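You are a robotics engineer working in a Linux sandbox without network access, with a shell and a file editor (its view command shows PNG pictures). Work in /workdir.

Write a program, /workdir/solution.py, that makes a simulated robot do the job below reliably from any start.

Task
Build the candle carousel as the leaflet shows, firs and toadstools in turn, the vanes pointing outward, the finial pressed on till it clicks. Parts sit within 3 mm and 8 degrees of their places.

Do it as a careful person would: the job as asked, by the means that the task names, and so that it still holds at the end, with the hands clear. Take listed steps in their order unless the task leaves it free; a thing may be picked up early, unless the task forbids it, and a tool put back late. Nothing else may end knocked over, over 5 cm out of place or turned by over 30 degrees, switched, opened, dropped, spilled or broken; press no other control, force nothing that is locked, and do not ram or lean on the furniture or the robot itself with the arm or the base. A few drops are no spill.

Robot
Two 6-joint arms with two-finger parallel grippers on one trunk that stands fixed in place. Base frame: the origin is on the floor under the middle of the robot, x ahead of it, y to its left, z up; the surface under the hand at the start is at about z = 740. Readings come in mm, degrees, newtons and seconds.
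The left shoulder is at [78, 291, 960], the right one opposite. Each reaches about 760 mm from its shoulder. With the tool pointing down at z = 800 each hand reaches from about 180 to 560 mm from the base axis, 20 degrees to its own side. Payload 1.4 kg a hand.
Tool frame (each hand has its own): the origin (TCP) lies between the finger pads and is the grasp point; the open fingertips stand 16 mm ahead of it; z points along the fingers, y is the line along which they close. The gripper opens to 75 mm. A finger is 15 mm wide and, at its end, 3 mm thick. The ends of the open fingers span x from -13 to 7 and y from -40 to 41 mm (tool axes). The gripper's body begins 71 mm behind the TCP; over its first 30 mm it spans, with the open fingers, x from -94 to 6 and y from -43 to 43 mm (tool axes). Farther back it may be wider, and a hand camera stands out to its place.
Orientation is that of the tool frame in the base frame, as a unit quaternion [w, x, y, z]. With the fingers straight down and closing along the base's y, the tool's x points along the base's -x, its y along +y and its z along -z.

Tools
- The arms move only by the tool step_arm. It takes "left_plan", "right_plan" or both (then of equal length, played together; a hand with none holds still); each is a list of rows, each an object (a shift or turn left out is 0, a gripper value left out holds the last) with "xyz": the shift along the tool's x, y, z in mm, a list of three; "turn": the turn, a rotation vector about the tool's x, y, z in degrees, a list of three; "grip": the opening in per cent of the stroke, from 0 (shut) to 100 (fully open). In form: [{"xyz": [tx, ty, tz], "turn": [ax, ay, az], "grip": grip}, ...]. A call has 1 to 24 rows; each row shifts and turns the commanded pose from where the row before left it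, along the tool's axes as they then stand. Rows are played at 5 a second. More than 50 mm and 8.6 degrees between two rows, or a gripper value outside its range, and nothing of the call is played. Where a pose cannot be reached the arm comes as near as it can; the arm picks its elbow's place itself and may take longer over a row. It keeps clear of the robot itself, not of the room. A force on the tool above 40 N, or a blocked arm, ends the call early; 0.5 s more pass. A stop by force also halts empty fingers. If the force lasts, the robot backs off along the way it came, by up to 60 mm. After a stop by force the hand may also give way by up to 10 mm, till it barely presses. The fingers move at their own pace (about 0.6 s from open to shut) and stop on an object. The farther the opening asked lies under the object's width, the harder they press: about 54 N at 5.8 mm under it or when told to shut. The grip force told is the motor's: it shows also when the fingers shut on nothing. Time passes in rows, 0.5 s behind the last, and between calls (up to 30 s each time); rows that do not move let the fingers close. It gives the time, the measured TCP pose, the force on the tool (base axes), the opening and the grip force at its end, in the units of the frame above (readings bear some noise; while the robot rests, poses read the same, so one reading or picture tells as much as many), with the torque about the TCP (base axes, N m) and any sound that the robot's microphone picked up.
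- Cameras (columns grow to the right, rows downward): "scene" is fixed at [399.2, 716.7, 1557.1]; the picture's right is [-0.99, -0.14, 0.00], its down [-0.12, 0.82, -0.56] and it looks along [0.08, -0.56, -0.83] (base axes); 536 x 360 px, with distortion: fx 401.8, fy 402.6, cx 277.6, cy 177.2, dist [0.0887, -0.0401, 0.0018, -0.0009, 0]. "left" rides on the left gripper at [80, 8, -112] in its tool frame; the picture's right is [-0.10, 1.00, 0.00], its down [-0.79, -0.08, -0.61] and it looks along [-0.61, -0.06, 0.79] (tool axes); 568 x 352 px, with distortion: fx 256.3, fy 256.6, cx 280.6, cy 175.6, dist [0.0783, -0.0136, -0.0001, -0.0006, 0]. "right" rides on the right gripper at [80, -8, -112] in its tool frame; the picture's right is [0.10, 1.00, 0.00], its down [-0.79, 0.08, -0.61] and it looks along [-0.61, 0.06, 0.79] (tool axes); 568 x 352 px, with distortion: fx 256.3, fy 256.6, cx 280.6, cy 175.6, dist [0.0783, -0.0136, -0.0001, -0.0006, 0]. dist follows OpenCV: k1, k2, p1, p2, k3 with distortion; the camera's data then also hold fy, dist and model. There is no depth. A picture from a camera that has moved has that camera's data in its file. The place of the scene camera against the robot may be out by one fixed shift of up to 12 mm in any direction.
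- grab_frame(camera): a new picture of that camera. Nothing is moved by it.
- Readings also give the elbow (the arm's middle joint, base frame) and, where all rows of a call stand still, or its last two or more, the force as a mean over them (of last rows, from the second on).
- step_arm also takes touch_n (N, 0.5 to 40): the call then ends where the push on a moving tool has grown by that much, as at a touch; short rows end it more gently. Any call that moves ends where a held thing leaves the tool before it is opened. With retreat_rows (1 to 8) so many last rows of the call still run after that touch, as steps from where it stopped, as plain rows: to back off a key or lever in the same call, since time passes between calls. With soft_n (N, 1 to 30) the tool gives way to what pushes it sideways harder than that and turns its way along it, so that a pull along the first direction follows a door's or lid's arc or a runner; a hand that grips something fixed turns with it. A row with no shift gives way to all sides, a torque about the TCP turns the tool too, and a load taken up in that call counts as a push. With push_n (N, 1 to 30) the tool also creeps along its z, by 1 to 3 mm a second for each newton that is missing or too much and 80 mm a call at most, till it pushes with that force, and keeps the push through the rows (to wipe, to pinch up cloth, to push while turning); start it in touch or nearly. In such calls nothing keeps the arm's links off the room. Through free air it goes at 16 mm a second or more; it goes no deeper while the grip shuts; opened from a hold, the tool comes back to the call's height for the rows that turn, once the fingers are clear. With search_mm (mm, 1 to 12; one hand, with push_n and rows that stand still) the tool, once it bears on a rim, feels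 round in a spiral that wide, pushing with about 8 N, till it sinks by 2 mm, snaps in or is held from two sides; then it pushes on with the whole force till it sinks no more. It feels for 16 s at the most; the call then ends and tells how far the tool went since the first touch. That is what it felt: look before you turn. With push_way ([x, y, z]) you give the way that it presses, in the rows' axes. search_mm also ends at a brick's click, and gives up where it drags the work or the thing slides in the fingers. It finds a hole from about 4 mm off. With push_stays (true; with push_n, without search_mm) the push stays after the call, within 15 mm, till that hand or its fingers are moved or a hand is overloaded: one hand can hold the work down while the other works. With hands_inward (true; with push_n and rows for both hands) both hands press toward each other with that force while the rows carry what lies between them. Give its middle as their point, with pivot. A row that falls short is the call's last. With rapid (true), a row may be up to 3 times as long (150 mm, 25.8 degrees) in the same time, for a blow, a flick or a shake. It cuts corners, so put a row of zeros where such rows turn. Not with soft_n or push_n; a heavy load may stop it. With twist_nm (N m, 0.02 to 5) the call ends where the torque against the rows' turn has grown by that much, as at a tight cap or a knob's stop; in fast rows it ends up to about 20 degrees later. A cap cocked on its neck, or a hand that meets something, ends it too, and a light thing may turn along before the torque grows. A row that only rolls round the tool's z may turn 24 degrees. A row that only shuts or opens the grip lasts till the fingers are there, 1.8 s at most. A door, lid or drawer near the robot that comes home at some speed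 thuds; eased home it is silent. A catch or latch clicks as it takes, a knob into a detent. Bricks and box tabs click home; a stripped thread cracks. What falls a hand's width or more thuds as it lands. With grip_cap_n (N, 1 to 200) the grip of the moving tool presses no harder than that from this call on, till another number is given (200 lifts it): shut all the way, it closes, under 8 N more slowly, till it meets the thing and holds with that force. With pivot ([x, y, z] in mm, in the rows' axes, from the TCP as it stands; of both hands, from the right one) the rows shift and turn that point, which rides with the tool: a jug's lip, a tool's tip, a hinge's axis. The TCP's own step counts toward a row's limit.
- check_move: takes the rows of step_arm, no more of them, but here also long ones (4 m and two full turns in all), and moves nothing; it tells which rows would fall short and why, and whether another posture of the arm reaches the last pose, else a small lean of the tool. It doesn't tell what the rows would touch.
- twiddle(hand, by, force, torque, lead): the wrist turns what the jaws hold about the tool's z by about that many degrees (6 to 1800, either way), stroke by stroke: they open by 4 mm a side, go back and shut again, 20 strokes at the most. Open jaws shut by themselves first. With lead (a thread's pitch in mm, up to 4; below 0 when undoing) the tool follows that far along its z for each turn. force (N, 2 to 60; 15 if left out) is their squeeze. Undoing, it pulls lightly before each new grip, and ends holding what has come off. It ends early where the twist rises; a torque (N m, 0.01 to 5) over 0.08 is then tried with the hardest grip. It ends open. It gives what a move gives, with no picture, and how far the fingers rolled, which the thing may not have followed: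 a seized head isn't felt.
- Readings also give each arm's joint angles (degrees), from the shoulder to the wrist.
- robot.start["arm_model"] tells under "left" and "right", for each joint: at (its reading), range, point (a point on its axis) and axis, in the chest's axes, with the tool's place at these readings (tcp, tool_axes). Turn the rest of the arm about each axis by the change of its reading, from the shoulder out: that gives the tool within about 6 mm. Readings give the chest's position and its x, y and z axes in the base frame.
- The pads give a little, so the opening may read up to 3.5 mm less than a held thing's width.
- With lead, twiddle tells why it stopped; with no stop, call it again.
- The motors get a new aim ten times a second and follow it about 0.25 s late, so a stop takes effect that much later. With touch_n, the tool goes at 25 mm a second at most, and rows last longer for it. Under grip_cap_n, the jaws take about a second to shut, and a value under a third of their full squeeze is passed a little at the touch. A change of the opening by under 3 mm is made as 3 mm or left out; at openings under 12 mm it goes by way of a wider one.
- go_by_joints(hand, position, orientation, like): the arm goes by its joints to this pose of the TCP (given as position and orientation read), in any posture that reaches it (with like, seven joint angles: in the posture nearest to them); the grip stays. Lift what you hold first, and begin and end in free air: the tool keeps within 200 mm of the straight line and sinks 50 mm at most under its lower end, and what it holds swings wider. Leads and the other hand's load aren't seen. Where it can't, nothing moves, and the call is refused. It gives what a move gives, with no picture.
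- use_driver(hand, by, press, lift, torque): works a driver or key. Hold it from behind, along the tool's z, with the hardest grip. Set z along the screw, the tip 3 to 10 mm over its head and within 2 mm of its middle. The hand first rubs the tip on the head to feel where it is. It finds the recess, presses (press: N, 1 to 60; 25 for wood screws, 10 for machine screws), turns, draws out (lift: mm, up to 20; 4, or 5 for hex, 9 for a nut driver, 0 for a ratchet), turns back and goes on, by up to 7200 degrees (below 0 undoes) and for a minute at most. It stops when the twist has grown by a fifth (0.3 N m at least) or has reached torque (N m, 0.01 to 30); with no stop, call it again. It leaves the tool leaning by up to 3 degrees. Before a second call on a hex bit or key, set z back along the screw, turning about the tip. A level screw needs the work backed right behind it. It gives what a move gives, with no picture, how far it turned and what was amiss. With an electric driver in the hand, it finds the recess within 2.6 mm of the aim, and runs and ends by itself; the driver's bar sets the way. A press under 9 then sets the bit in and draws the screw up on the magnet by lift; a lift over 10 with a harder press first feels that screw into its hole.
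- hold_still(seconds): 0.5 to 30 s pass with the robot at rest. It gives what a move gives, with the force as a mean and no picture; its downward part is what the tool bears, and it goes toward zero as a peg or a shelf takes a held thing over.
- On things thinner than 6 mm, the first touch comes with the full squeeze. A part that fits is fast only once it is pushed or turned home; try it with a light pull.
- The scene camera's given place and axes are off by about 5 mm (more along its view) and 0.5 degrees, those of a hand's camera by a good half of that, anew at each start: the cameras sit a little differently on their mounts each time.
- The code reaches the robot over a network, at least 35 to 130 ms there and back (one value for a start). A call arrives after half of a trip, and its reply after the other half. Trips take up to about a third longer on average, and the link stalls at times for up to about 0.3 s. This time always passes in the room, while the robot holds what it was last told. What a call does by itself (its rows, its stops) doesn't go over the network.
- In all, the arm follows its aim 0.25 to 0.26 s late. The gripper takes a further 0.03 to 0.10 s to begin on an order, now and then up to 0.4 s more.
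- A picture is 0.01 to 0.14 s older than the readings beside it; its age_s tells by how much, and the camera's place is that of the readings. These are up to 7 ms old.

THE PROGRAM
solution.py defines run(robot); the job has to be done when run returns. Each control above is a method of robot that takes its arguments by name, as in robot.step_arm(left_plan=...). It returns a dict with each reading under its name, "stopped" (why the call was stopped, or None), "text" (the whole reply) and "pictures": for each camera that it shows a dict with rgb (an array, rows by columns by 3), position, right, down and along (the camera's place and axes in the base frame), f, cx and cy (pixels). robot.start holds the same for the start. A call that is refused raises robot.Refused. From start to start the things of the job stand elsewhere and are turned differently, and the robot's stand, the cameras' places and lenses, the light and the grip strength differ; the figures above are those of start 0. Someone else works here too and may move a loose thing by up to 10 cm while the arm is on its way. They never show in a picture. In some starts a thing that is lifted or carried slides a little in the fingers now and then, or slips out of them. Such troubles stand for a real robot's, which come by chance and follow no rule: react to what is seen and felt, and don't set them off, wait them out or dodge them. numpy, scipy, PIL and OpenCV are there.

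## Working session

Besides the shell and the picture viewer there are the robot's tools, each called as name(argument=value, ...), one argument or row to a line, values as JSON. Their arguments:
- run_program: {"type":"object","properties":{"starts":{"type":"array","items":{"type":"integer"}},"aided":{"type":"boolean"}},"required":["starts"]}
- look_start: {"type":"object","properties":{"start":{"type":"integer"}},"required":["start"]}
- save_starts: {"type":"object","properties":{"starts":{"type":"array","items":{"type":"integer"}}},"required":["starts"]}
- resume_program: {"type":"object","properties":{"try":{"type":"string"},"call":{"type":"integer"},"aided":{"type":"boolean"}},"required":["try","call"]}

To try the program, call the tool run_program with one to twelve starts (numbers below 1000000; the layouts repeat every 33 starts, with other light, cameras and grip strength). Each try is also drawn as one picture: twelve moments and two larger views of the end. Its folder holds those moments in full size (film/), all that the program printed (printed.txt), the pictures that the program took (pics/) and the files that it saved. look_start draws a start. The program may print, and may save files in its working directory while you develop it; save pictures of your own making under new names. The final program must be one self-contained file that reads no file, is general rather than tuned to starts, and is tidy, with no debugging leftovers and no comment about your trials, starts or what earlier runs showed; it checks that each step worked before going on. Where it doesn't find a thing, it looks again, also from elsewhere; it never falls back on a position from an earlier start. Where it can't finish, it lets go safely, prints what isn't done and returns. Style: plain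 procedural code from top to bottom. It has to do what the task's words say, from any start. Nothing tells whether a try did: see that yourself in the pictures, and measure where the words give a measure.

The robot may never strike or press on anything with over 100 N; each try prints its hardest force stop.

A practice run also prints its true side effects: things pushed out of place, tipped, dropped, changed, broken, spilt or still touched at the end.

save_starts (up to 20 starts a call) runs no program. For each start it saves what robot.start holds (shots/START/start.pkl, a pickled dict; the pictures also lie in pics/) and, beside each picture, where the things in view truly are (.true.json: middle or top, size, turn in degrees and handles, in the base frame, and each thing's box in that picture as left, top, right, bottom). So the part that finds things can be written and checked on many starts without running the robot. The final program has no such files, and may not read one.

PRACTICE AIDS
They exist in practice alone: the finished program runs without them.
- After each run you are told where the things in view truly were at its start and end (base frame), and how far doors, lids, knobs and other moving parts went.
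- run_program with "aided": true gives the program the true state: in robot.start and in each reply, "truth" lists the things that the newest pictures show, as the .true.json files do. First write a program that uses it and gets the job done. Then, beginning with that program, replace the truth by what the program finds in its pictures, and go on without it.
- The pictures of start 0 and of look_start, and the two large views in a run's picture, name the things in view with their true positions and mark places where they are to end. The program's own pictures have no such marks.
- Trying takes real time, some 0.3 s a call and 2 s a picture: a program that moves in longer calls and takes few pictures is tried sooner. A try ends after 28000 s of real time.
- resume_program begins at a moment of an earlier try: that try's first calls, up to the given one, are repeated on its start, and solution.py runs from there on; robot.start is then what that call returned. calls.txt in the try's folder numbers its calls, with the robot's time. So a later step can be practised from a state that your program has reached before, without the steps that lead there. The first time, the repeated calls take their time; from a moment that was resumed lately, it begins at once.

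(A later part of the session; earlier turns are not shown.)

View /workdir/v/end044_a.png

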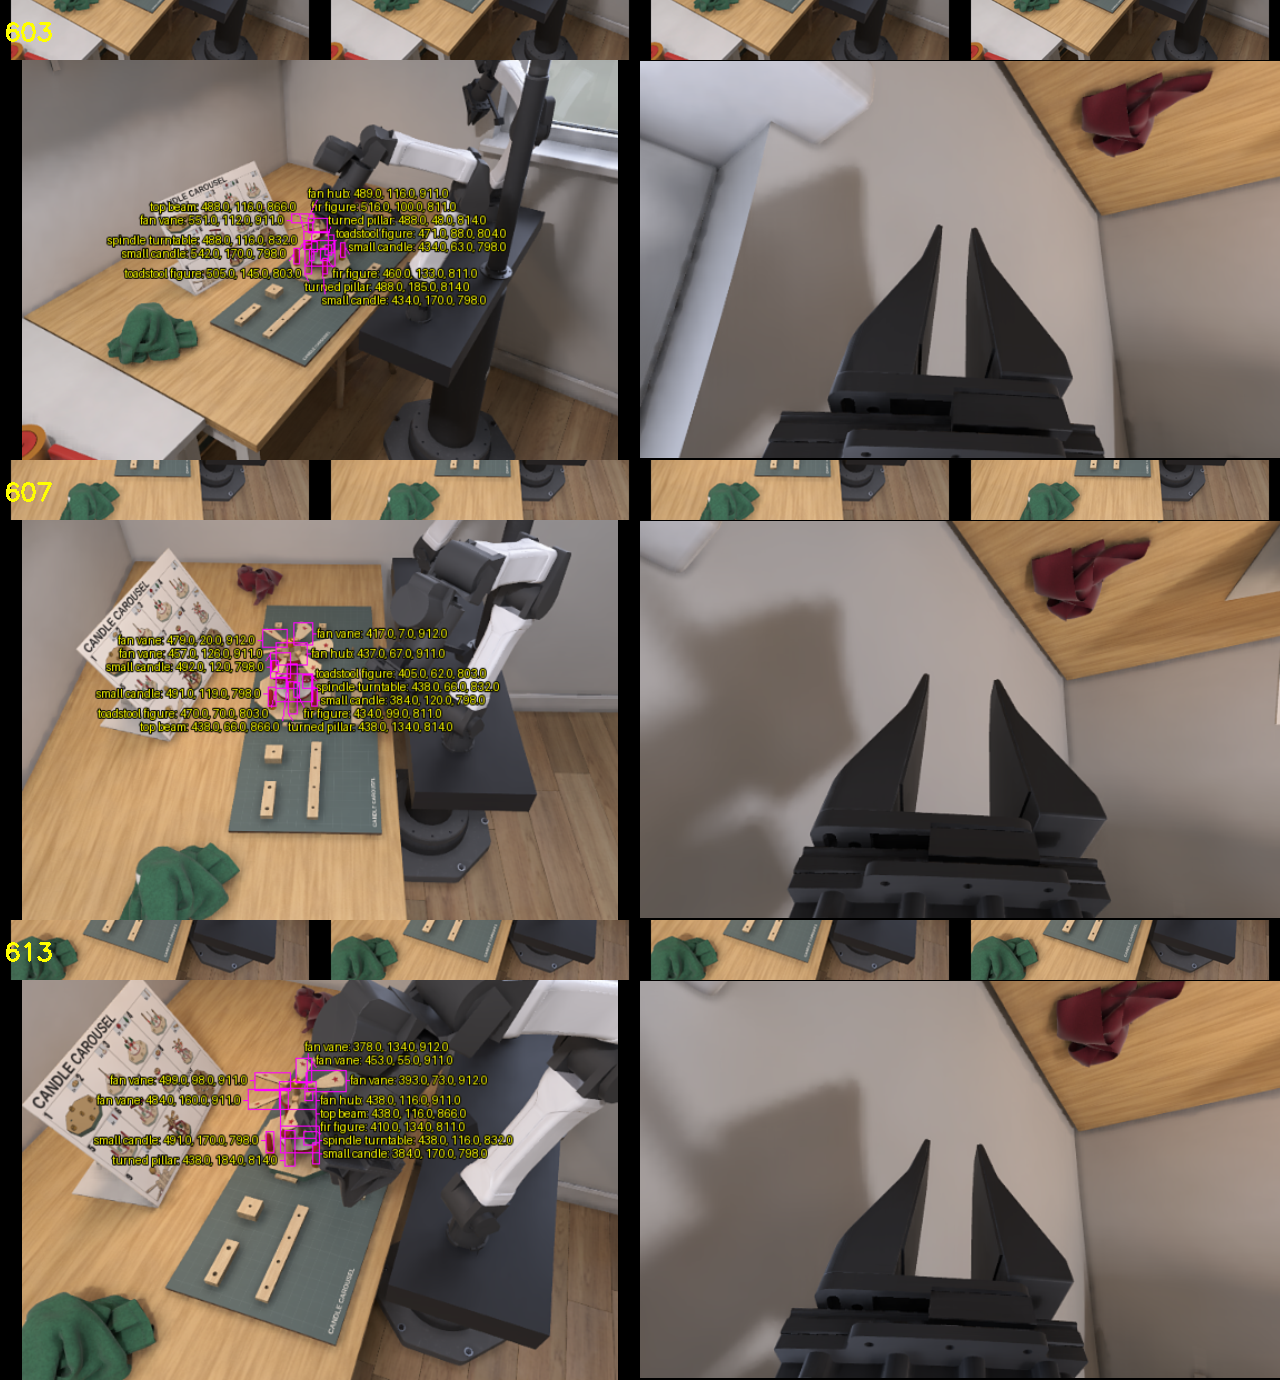

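View /workdir/v/end044_b.png

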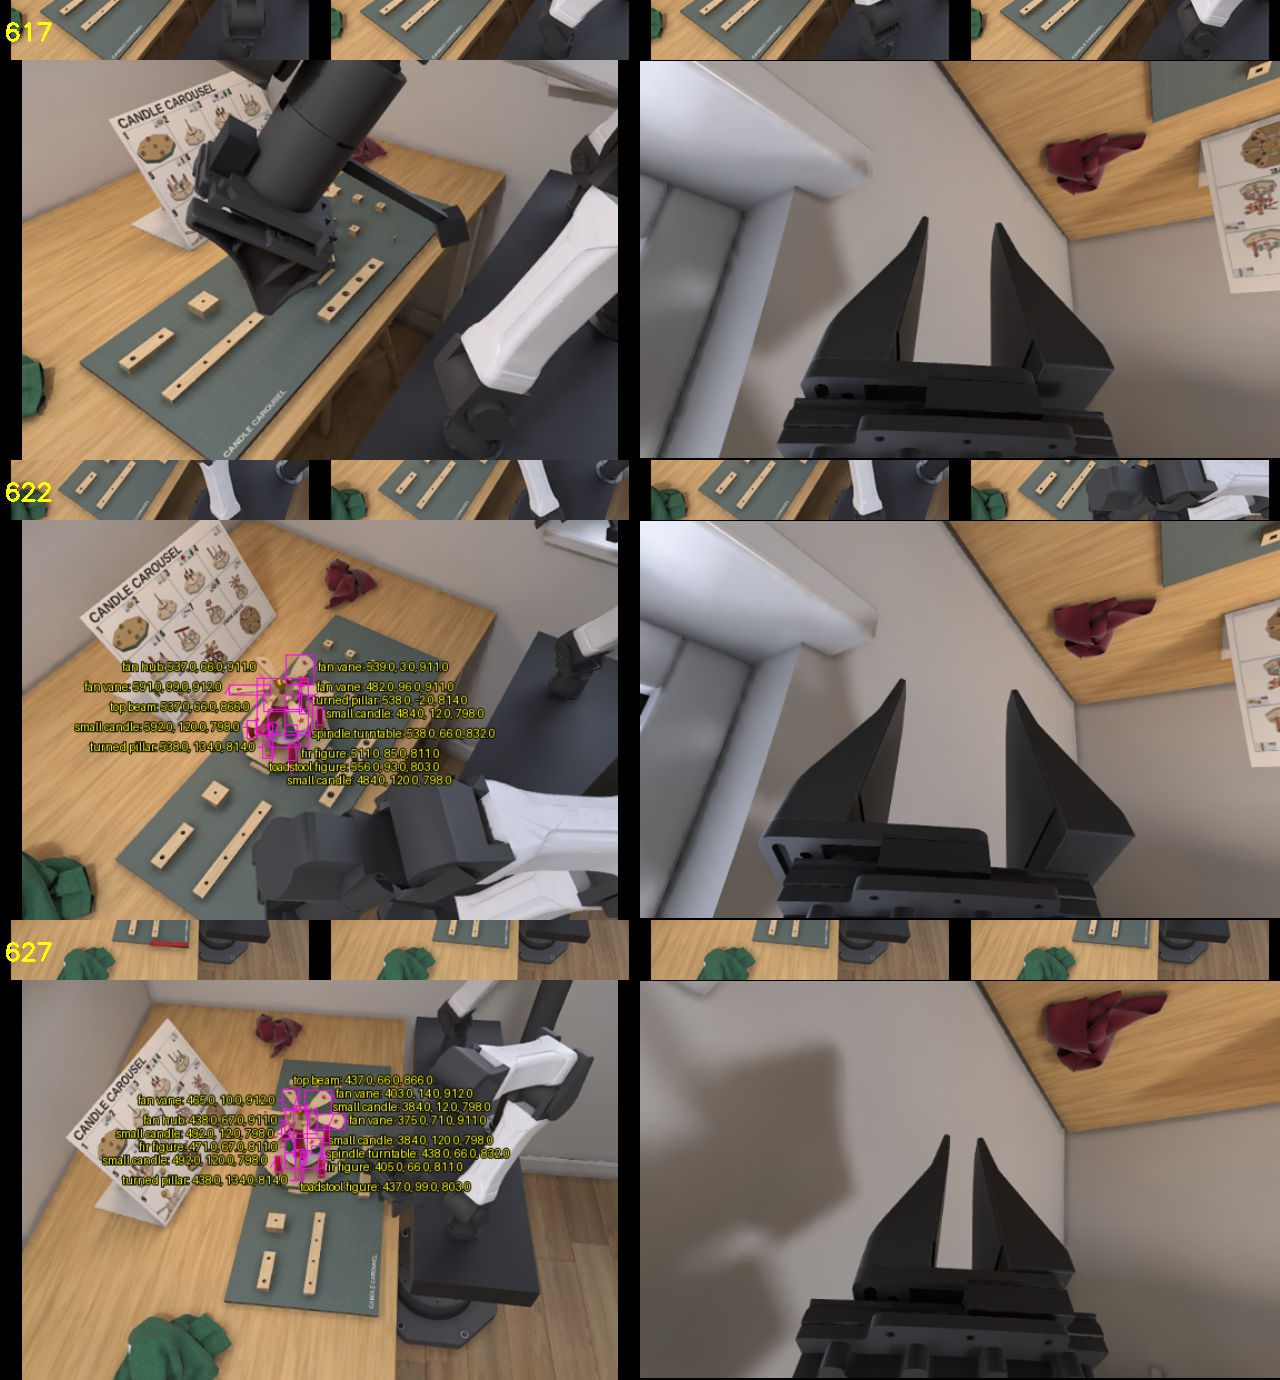

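```bash
cd /workdir; python3 - <<'E'
import glob,os,cv2,numpy as np
def files(d): return sorted([f for f in glob.glob(d+'/pics/*.png') if not os.path.basename(f).startswith('000')],key=lambda f:int(os.path.basename(f).split('_')[0]))
def sheet(F,name,w,cols,T=None):
    ims=[]
    for f in F:
        im=cv2.imread(f)[::-1,::-1]; im=cv2.resize(im,(w,int(w*352/568)),interpolation=cv2.INTER_AREA)
        cv2.putText(im,os.path.basename(f)[:-4],(3,14),0,.45,(0,255,255),1); ims.append(im)
    while len(ims)%cols: ims.append(ims[0]*0)
    cv2.imwrite(name,np.vstack([np.hstack(ims[i:i+cols]) for i in range(0,len(ims),cols)]))
sheet(files('runs/044_start617')[-8:],'v/e617.png',568,2)
F=files('runs/044_start631')
calls={int(l.split()[0]):float(l.split()[1]) for l in open('runs/044_start631/calls.txt') if l[0].isdigit()}
print([ (k,calls[k]) for k in sorted(calls)[::100]])
G=[f for f in F if 700<int(os.path.basename(f).split('_')[0])<1650]
print(len(G))
sheet(G[::len(G)//48+1],'v/m631.png',284,6)
E
```

```text
[(1, 2.6), (101, 204.2), (201, 402.7), (301, 606.5), (401, 808.4), (501, 1017.9), (601, 1216.5), (701, 1402.8), (801, 1579.7), (901, 1804.5), (1001, 2029.2), (1101, 2228.0), (1201, 2409.0), (1301, 2591.1), (1401, 2790.8), (1501, 2971.3), (1601, 3176.2), (1701, 3377.9)]
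422
```

View /workdir/v/e617.png

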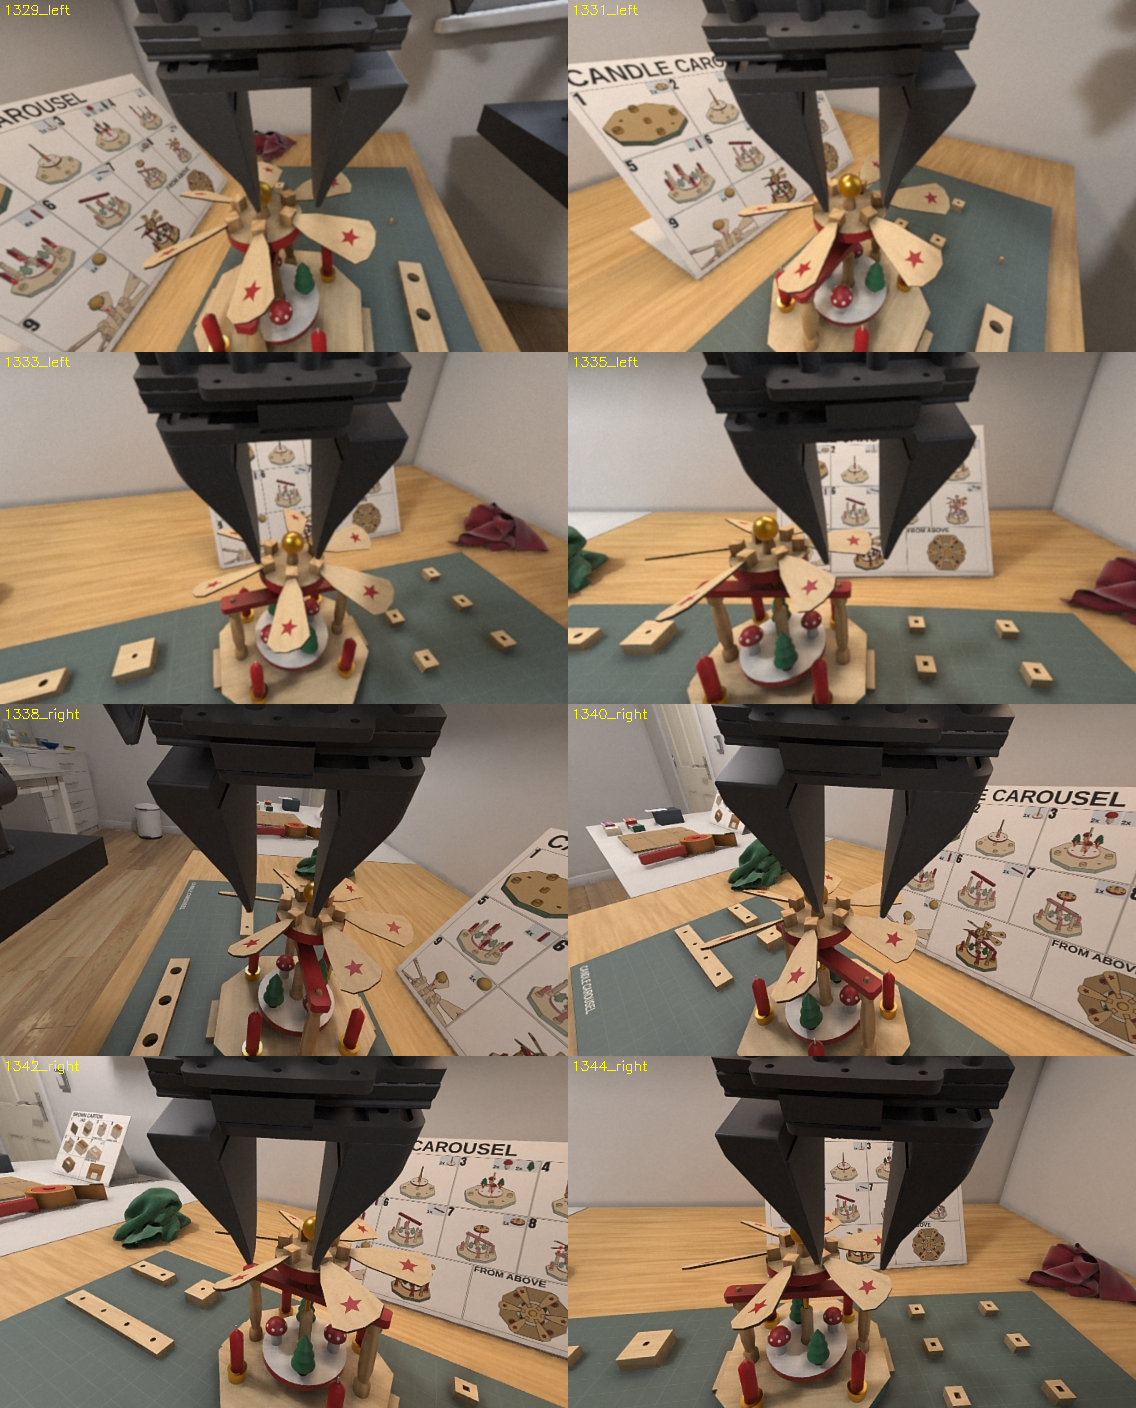

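View /workdir/v/m631.png

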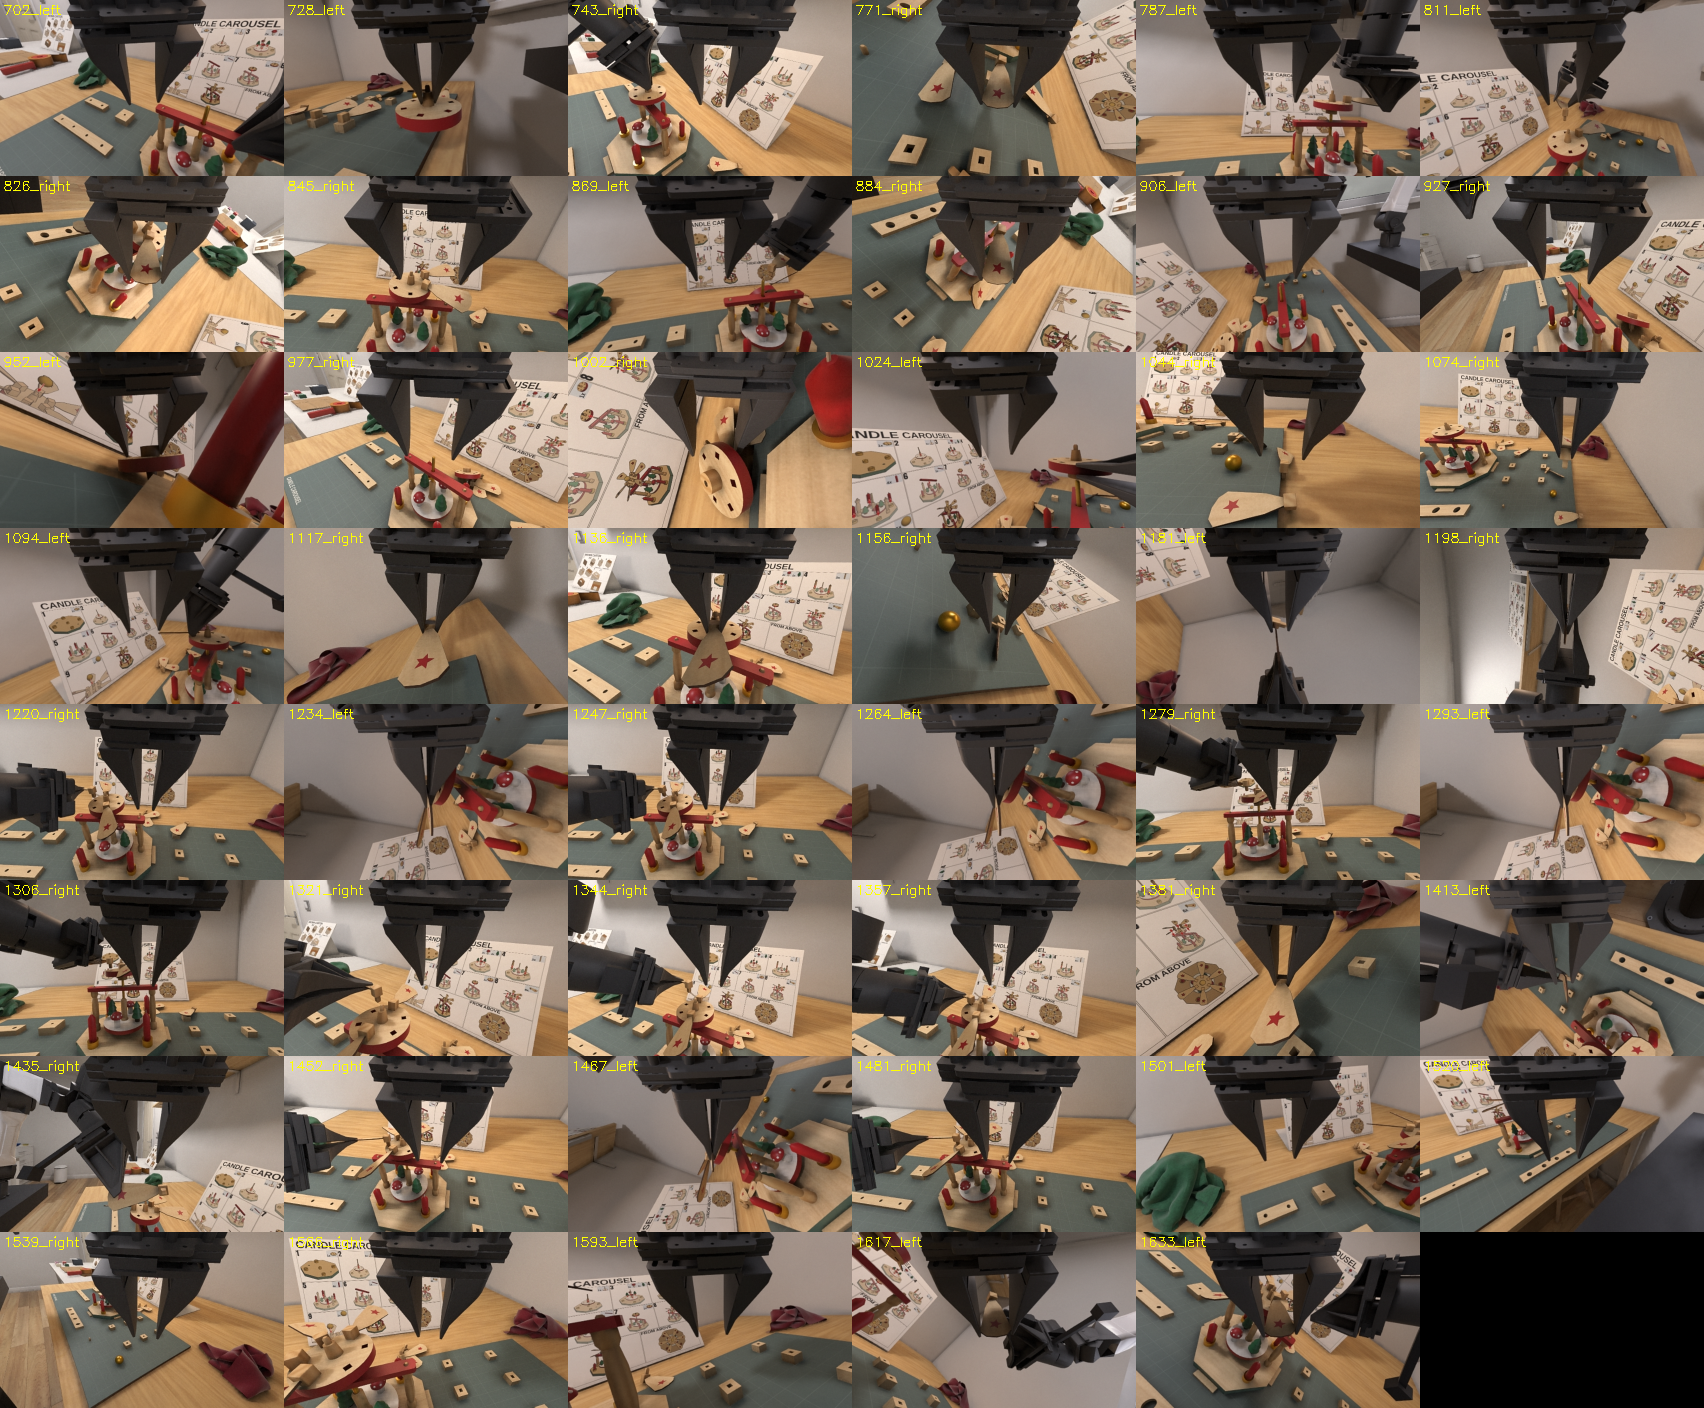

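```bash
cd /workdir; python3 - <<'E'
import glob,os,cv2,numpy as np
F=sorted([f for f in glob.glob('runs/044_start631/pics/*.png') if 840<int(os.path.basename(f).split('_')[0])<910],key=lambda f:int(os.path.basename(f).split('_')[0]))
ims=[]
for f in F:
    im=cv2.resize(cv2.imread(f)[::-1,::-1],(355,220),interpolation=cv2.INTER_AREA)
    cv2.putText(im,os.path.basename(f)[:-4],(3,14),0,.45,(0,255,255),1); ims.append(im)
while len(ims)%5: ims.append(ims[0]*0)
cv2.imwrite('v/m631b.png',np.vstack([np.hstack(ims[i:i+5]) for i in range(0,len(ims),5)]))
E
```

```text
(no output)
```

View /workdir/v/m631b.png

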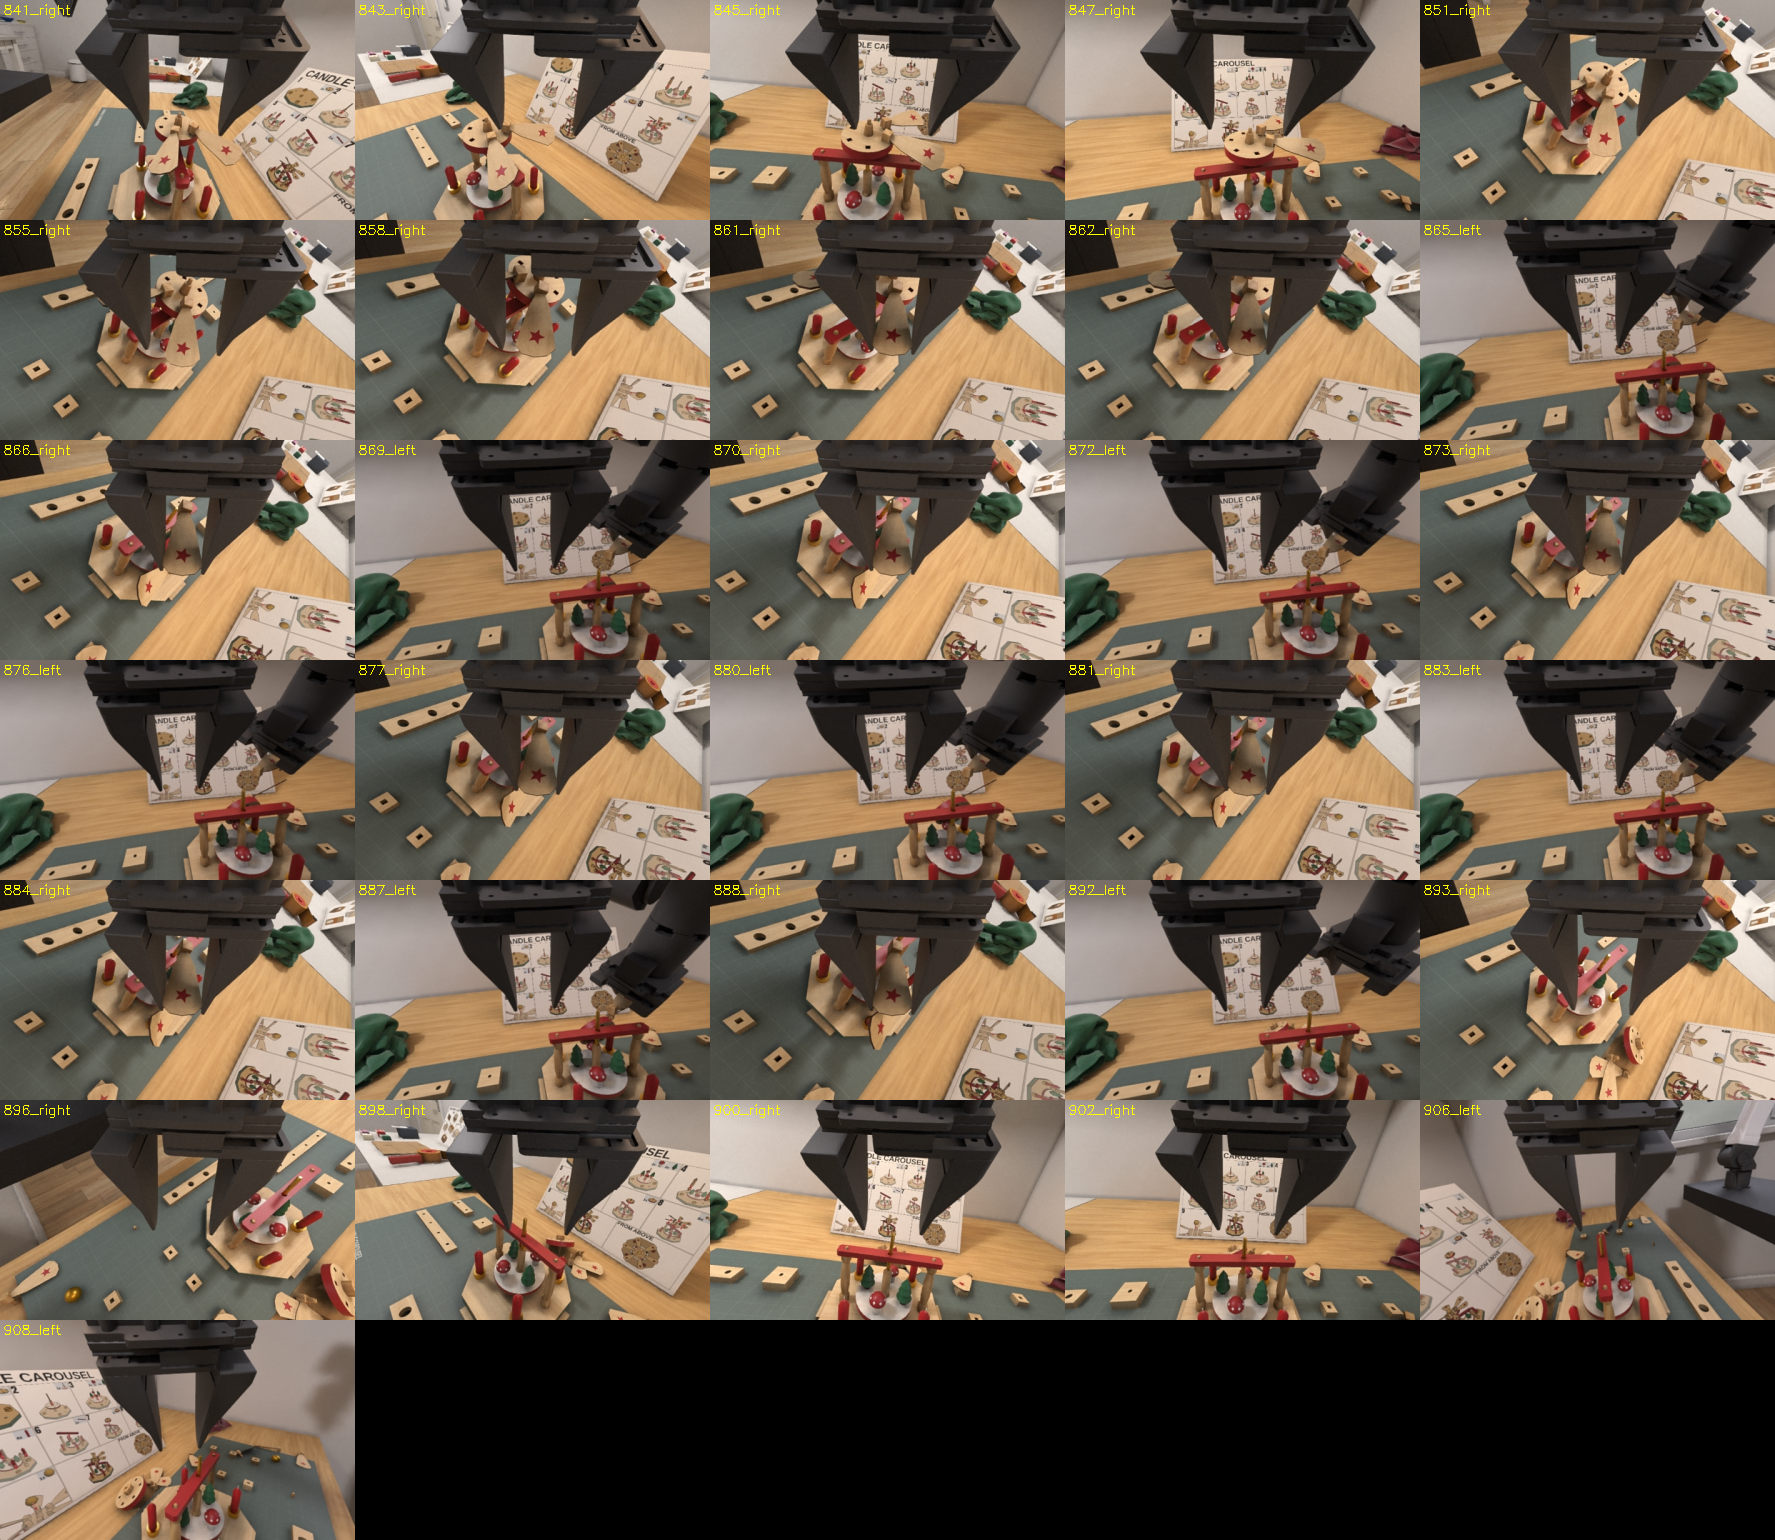

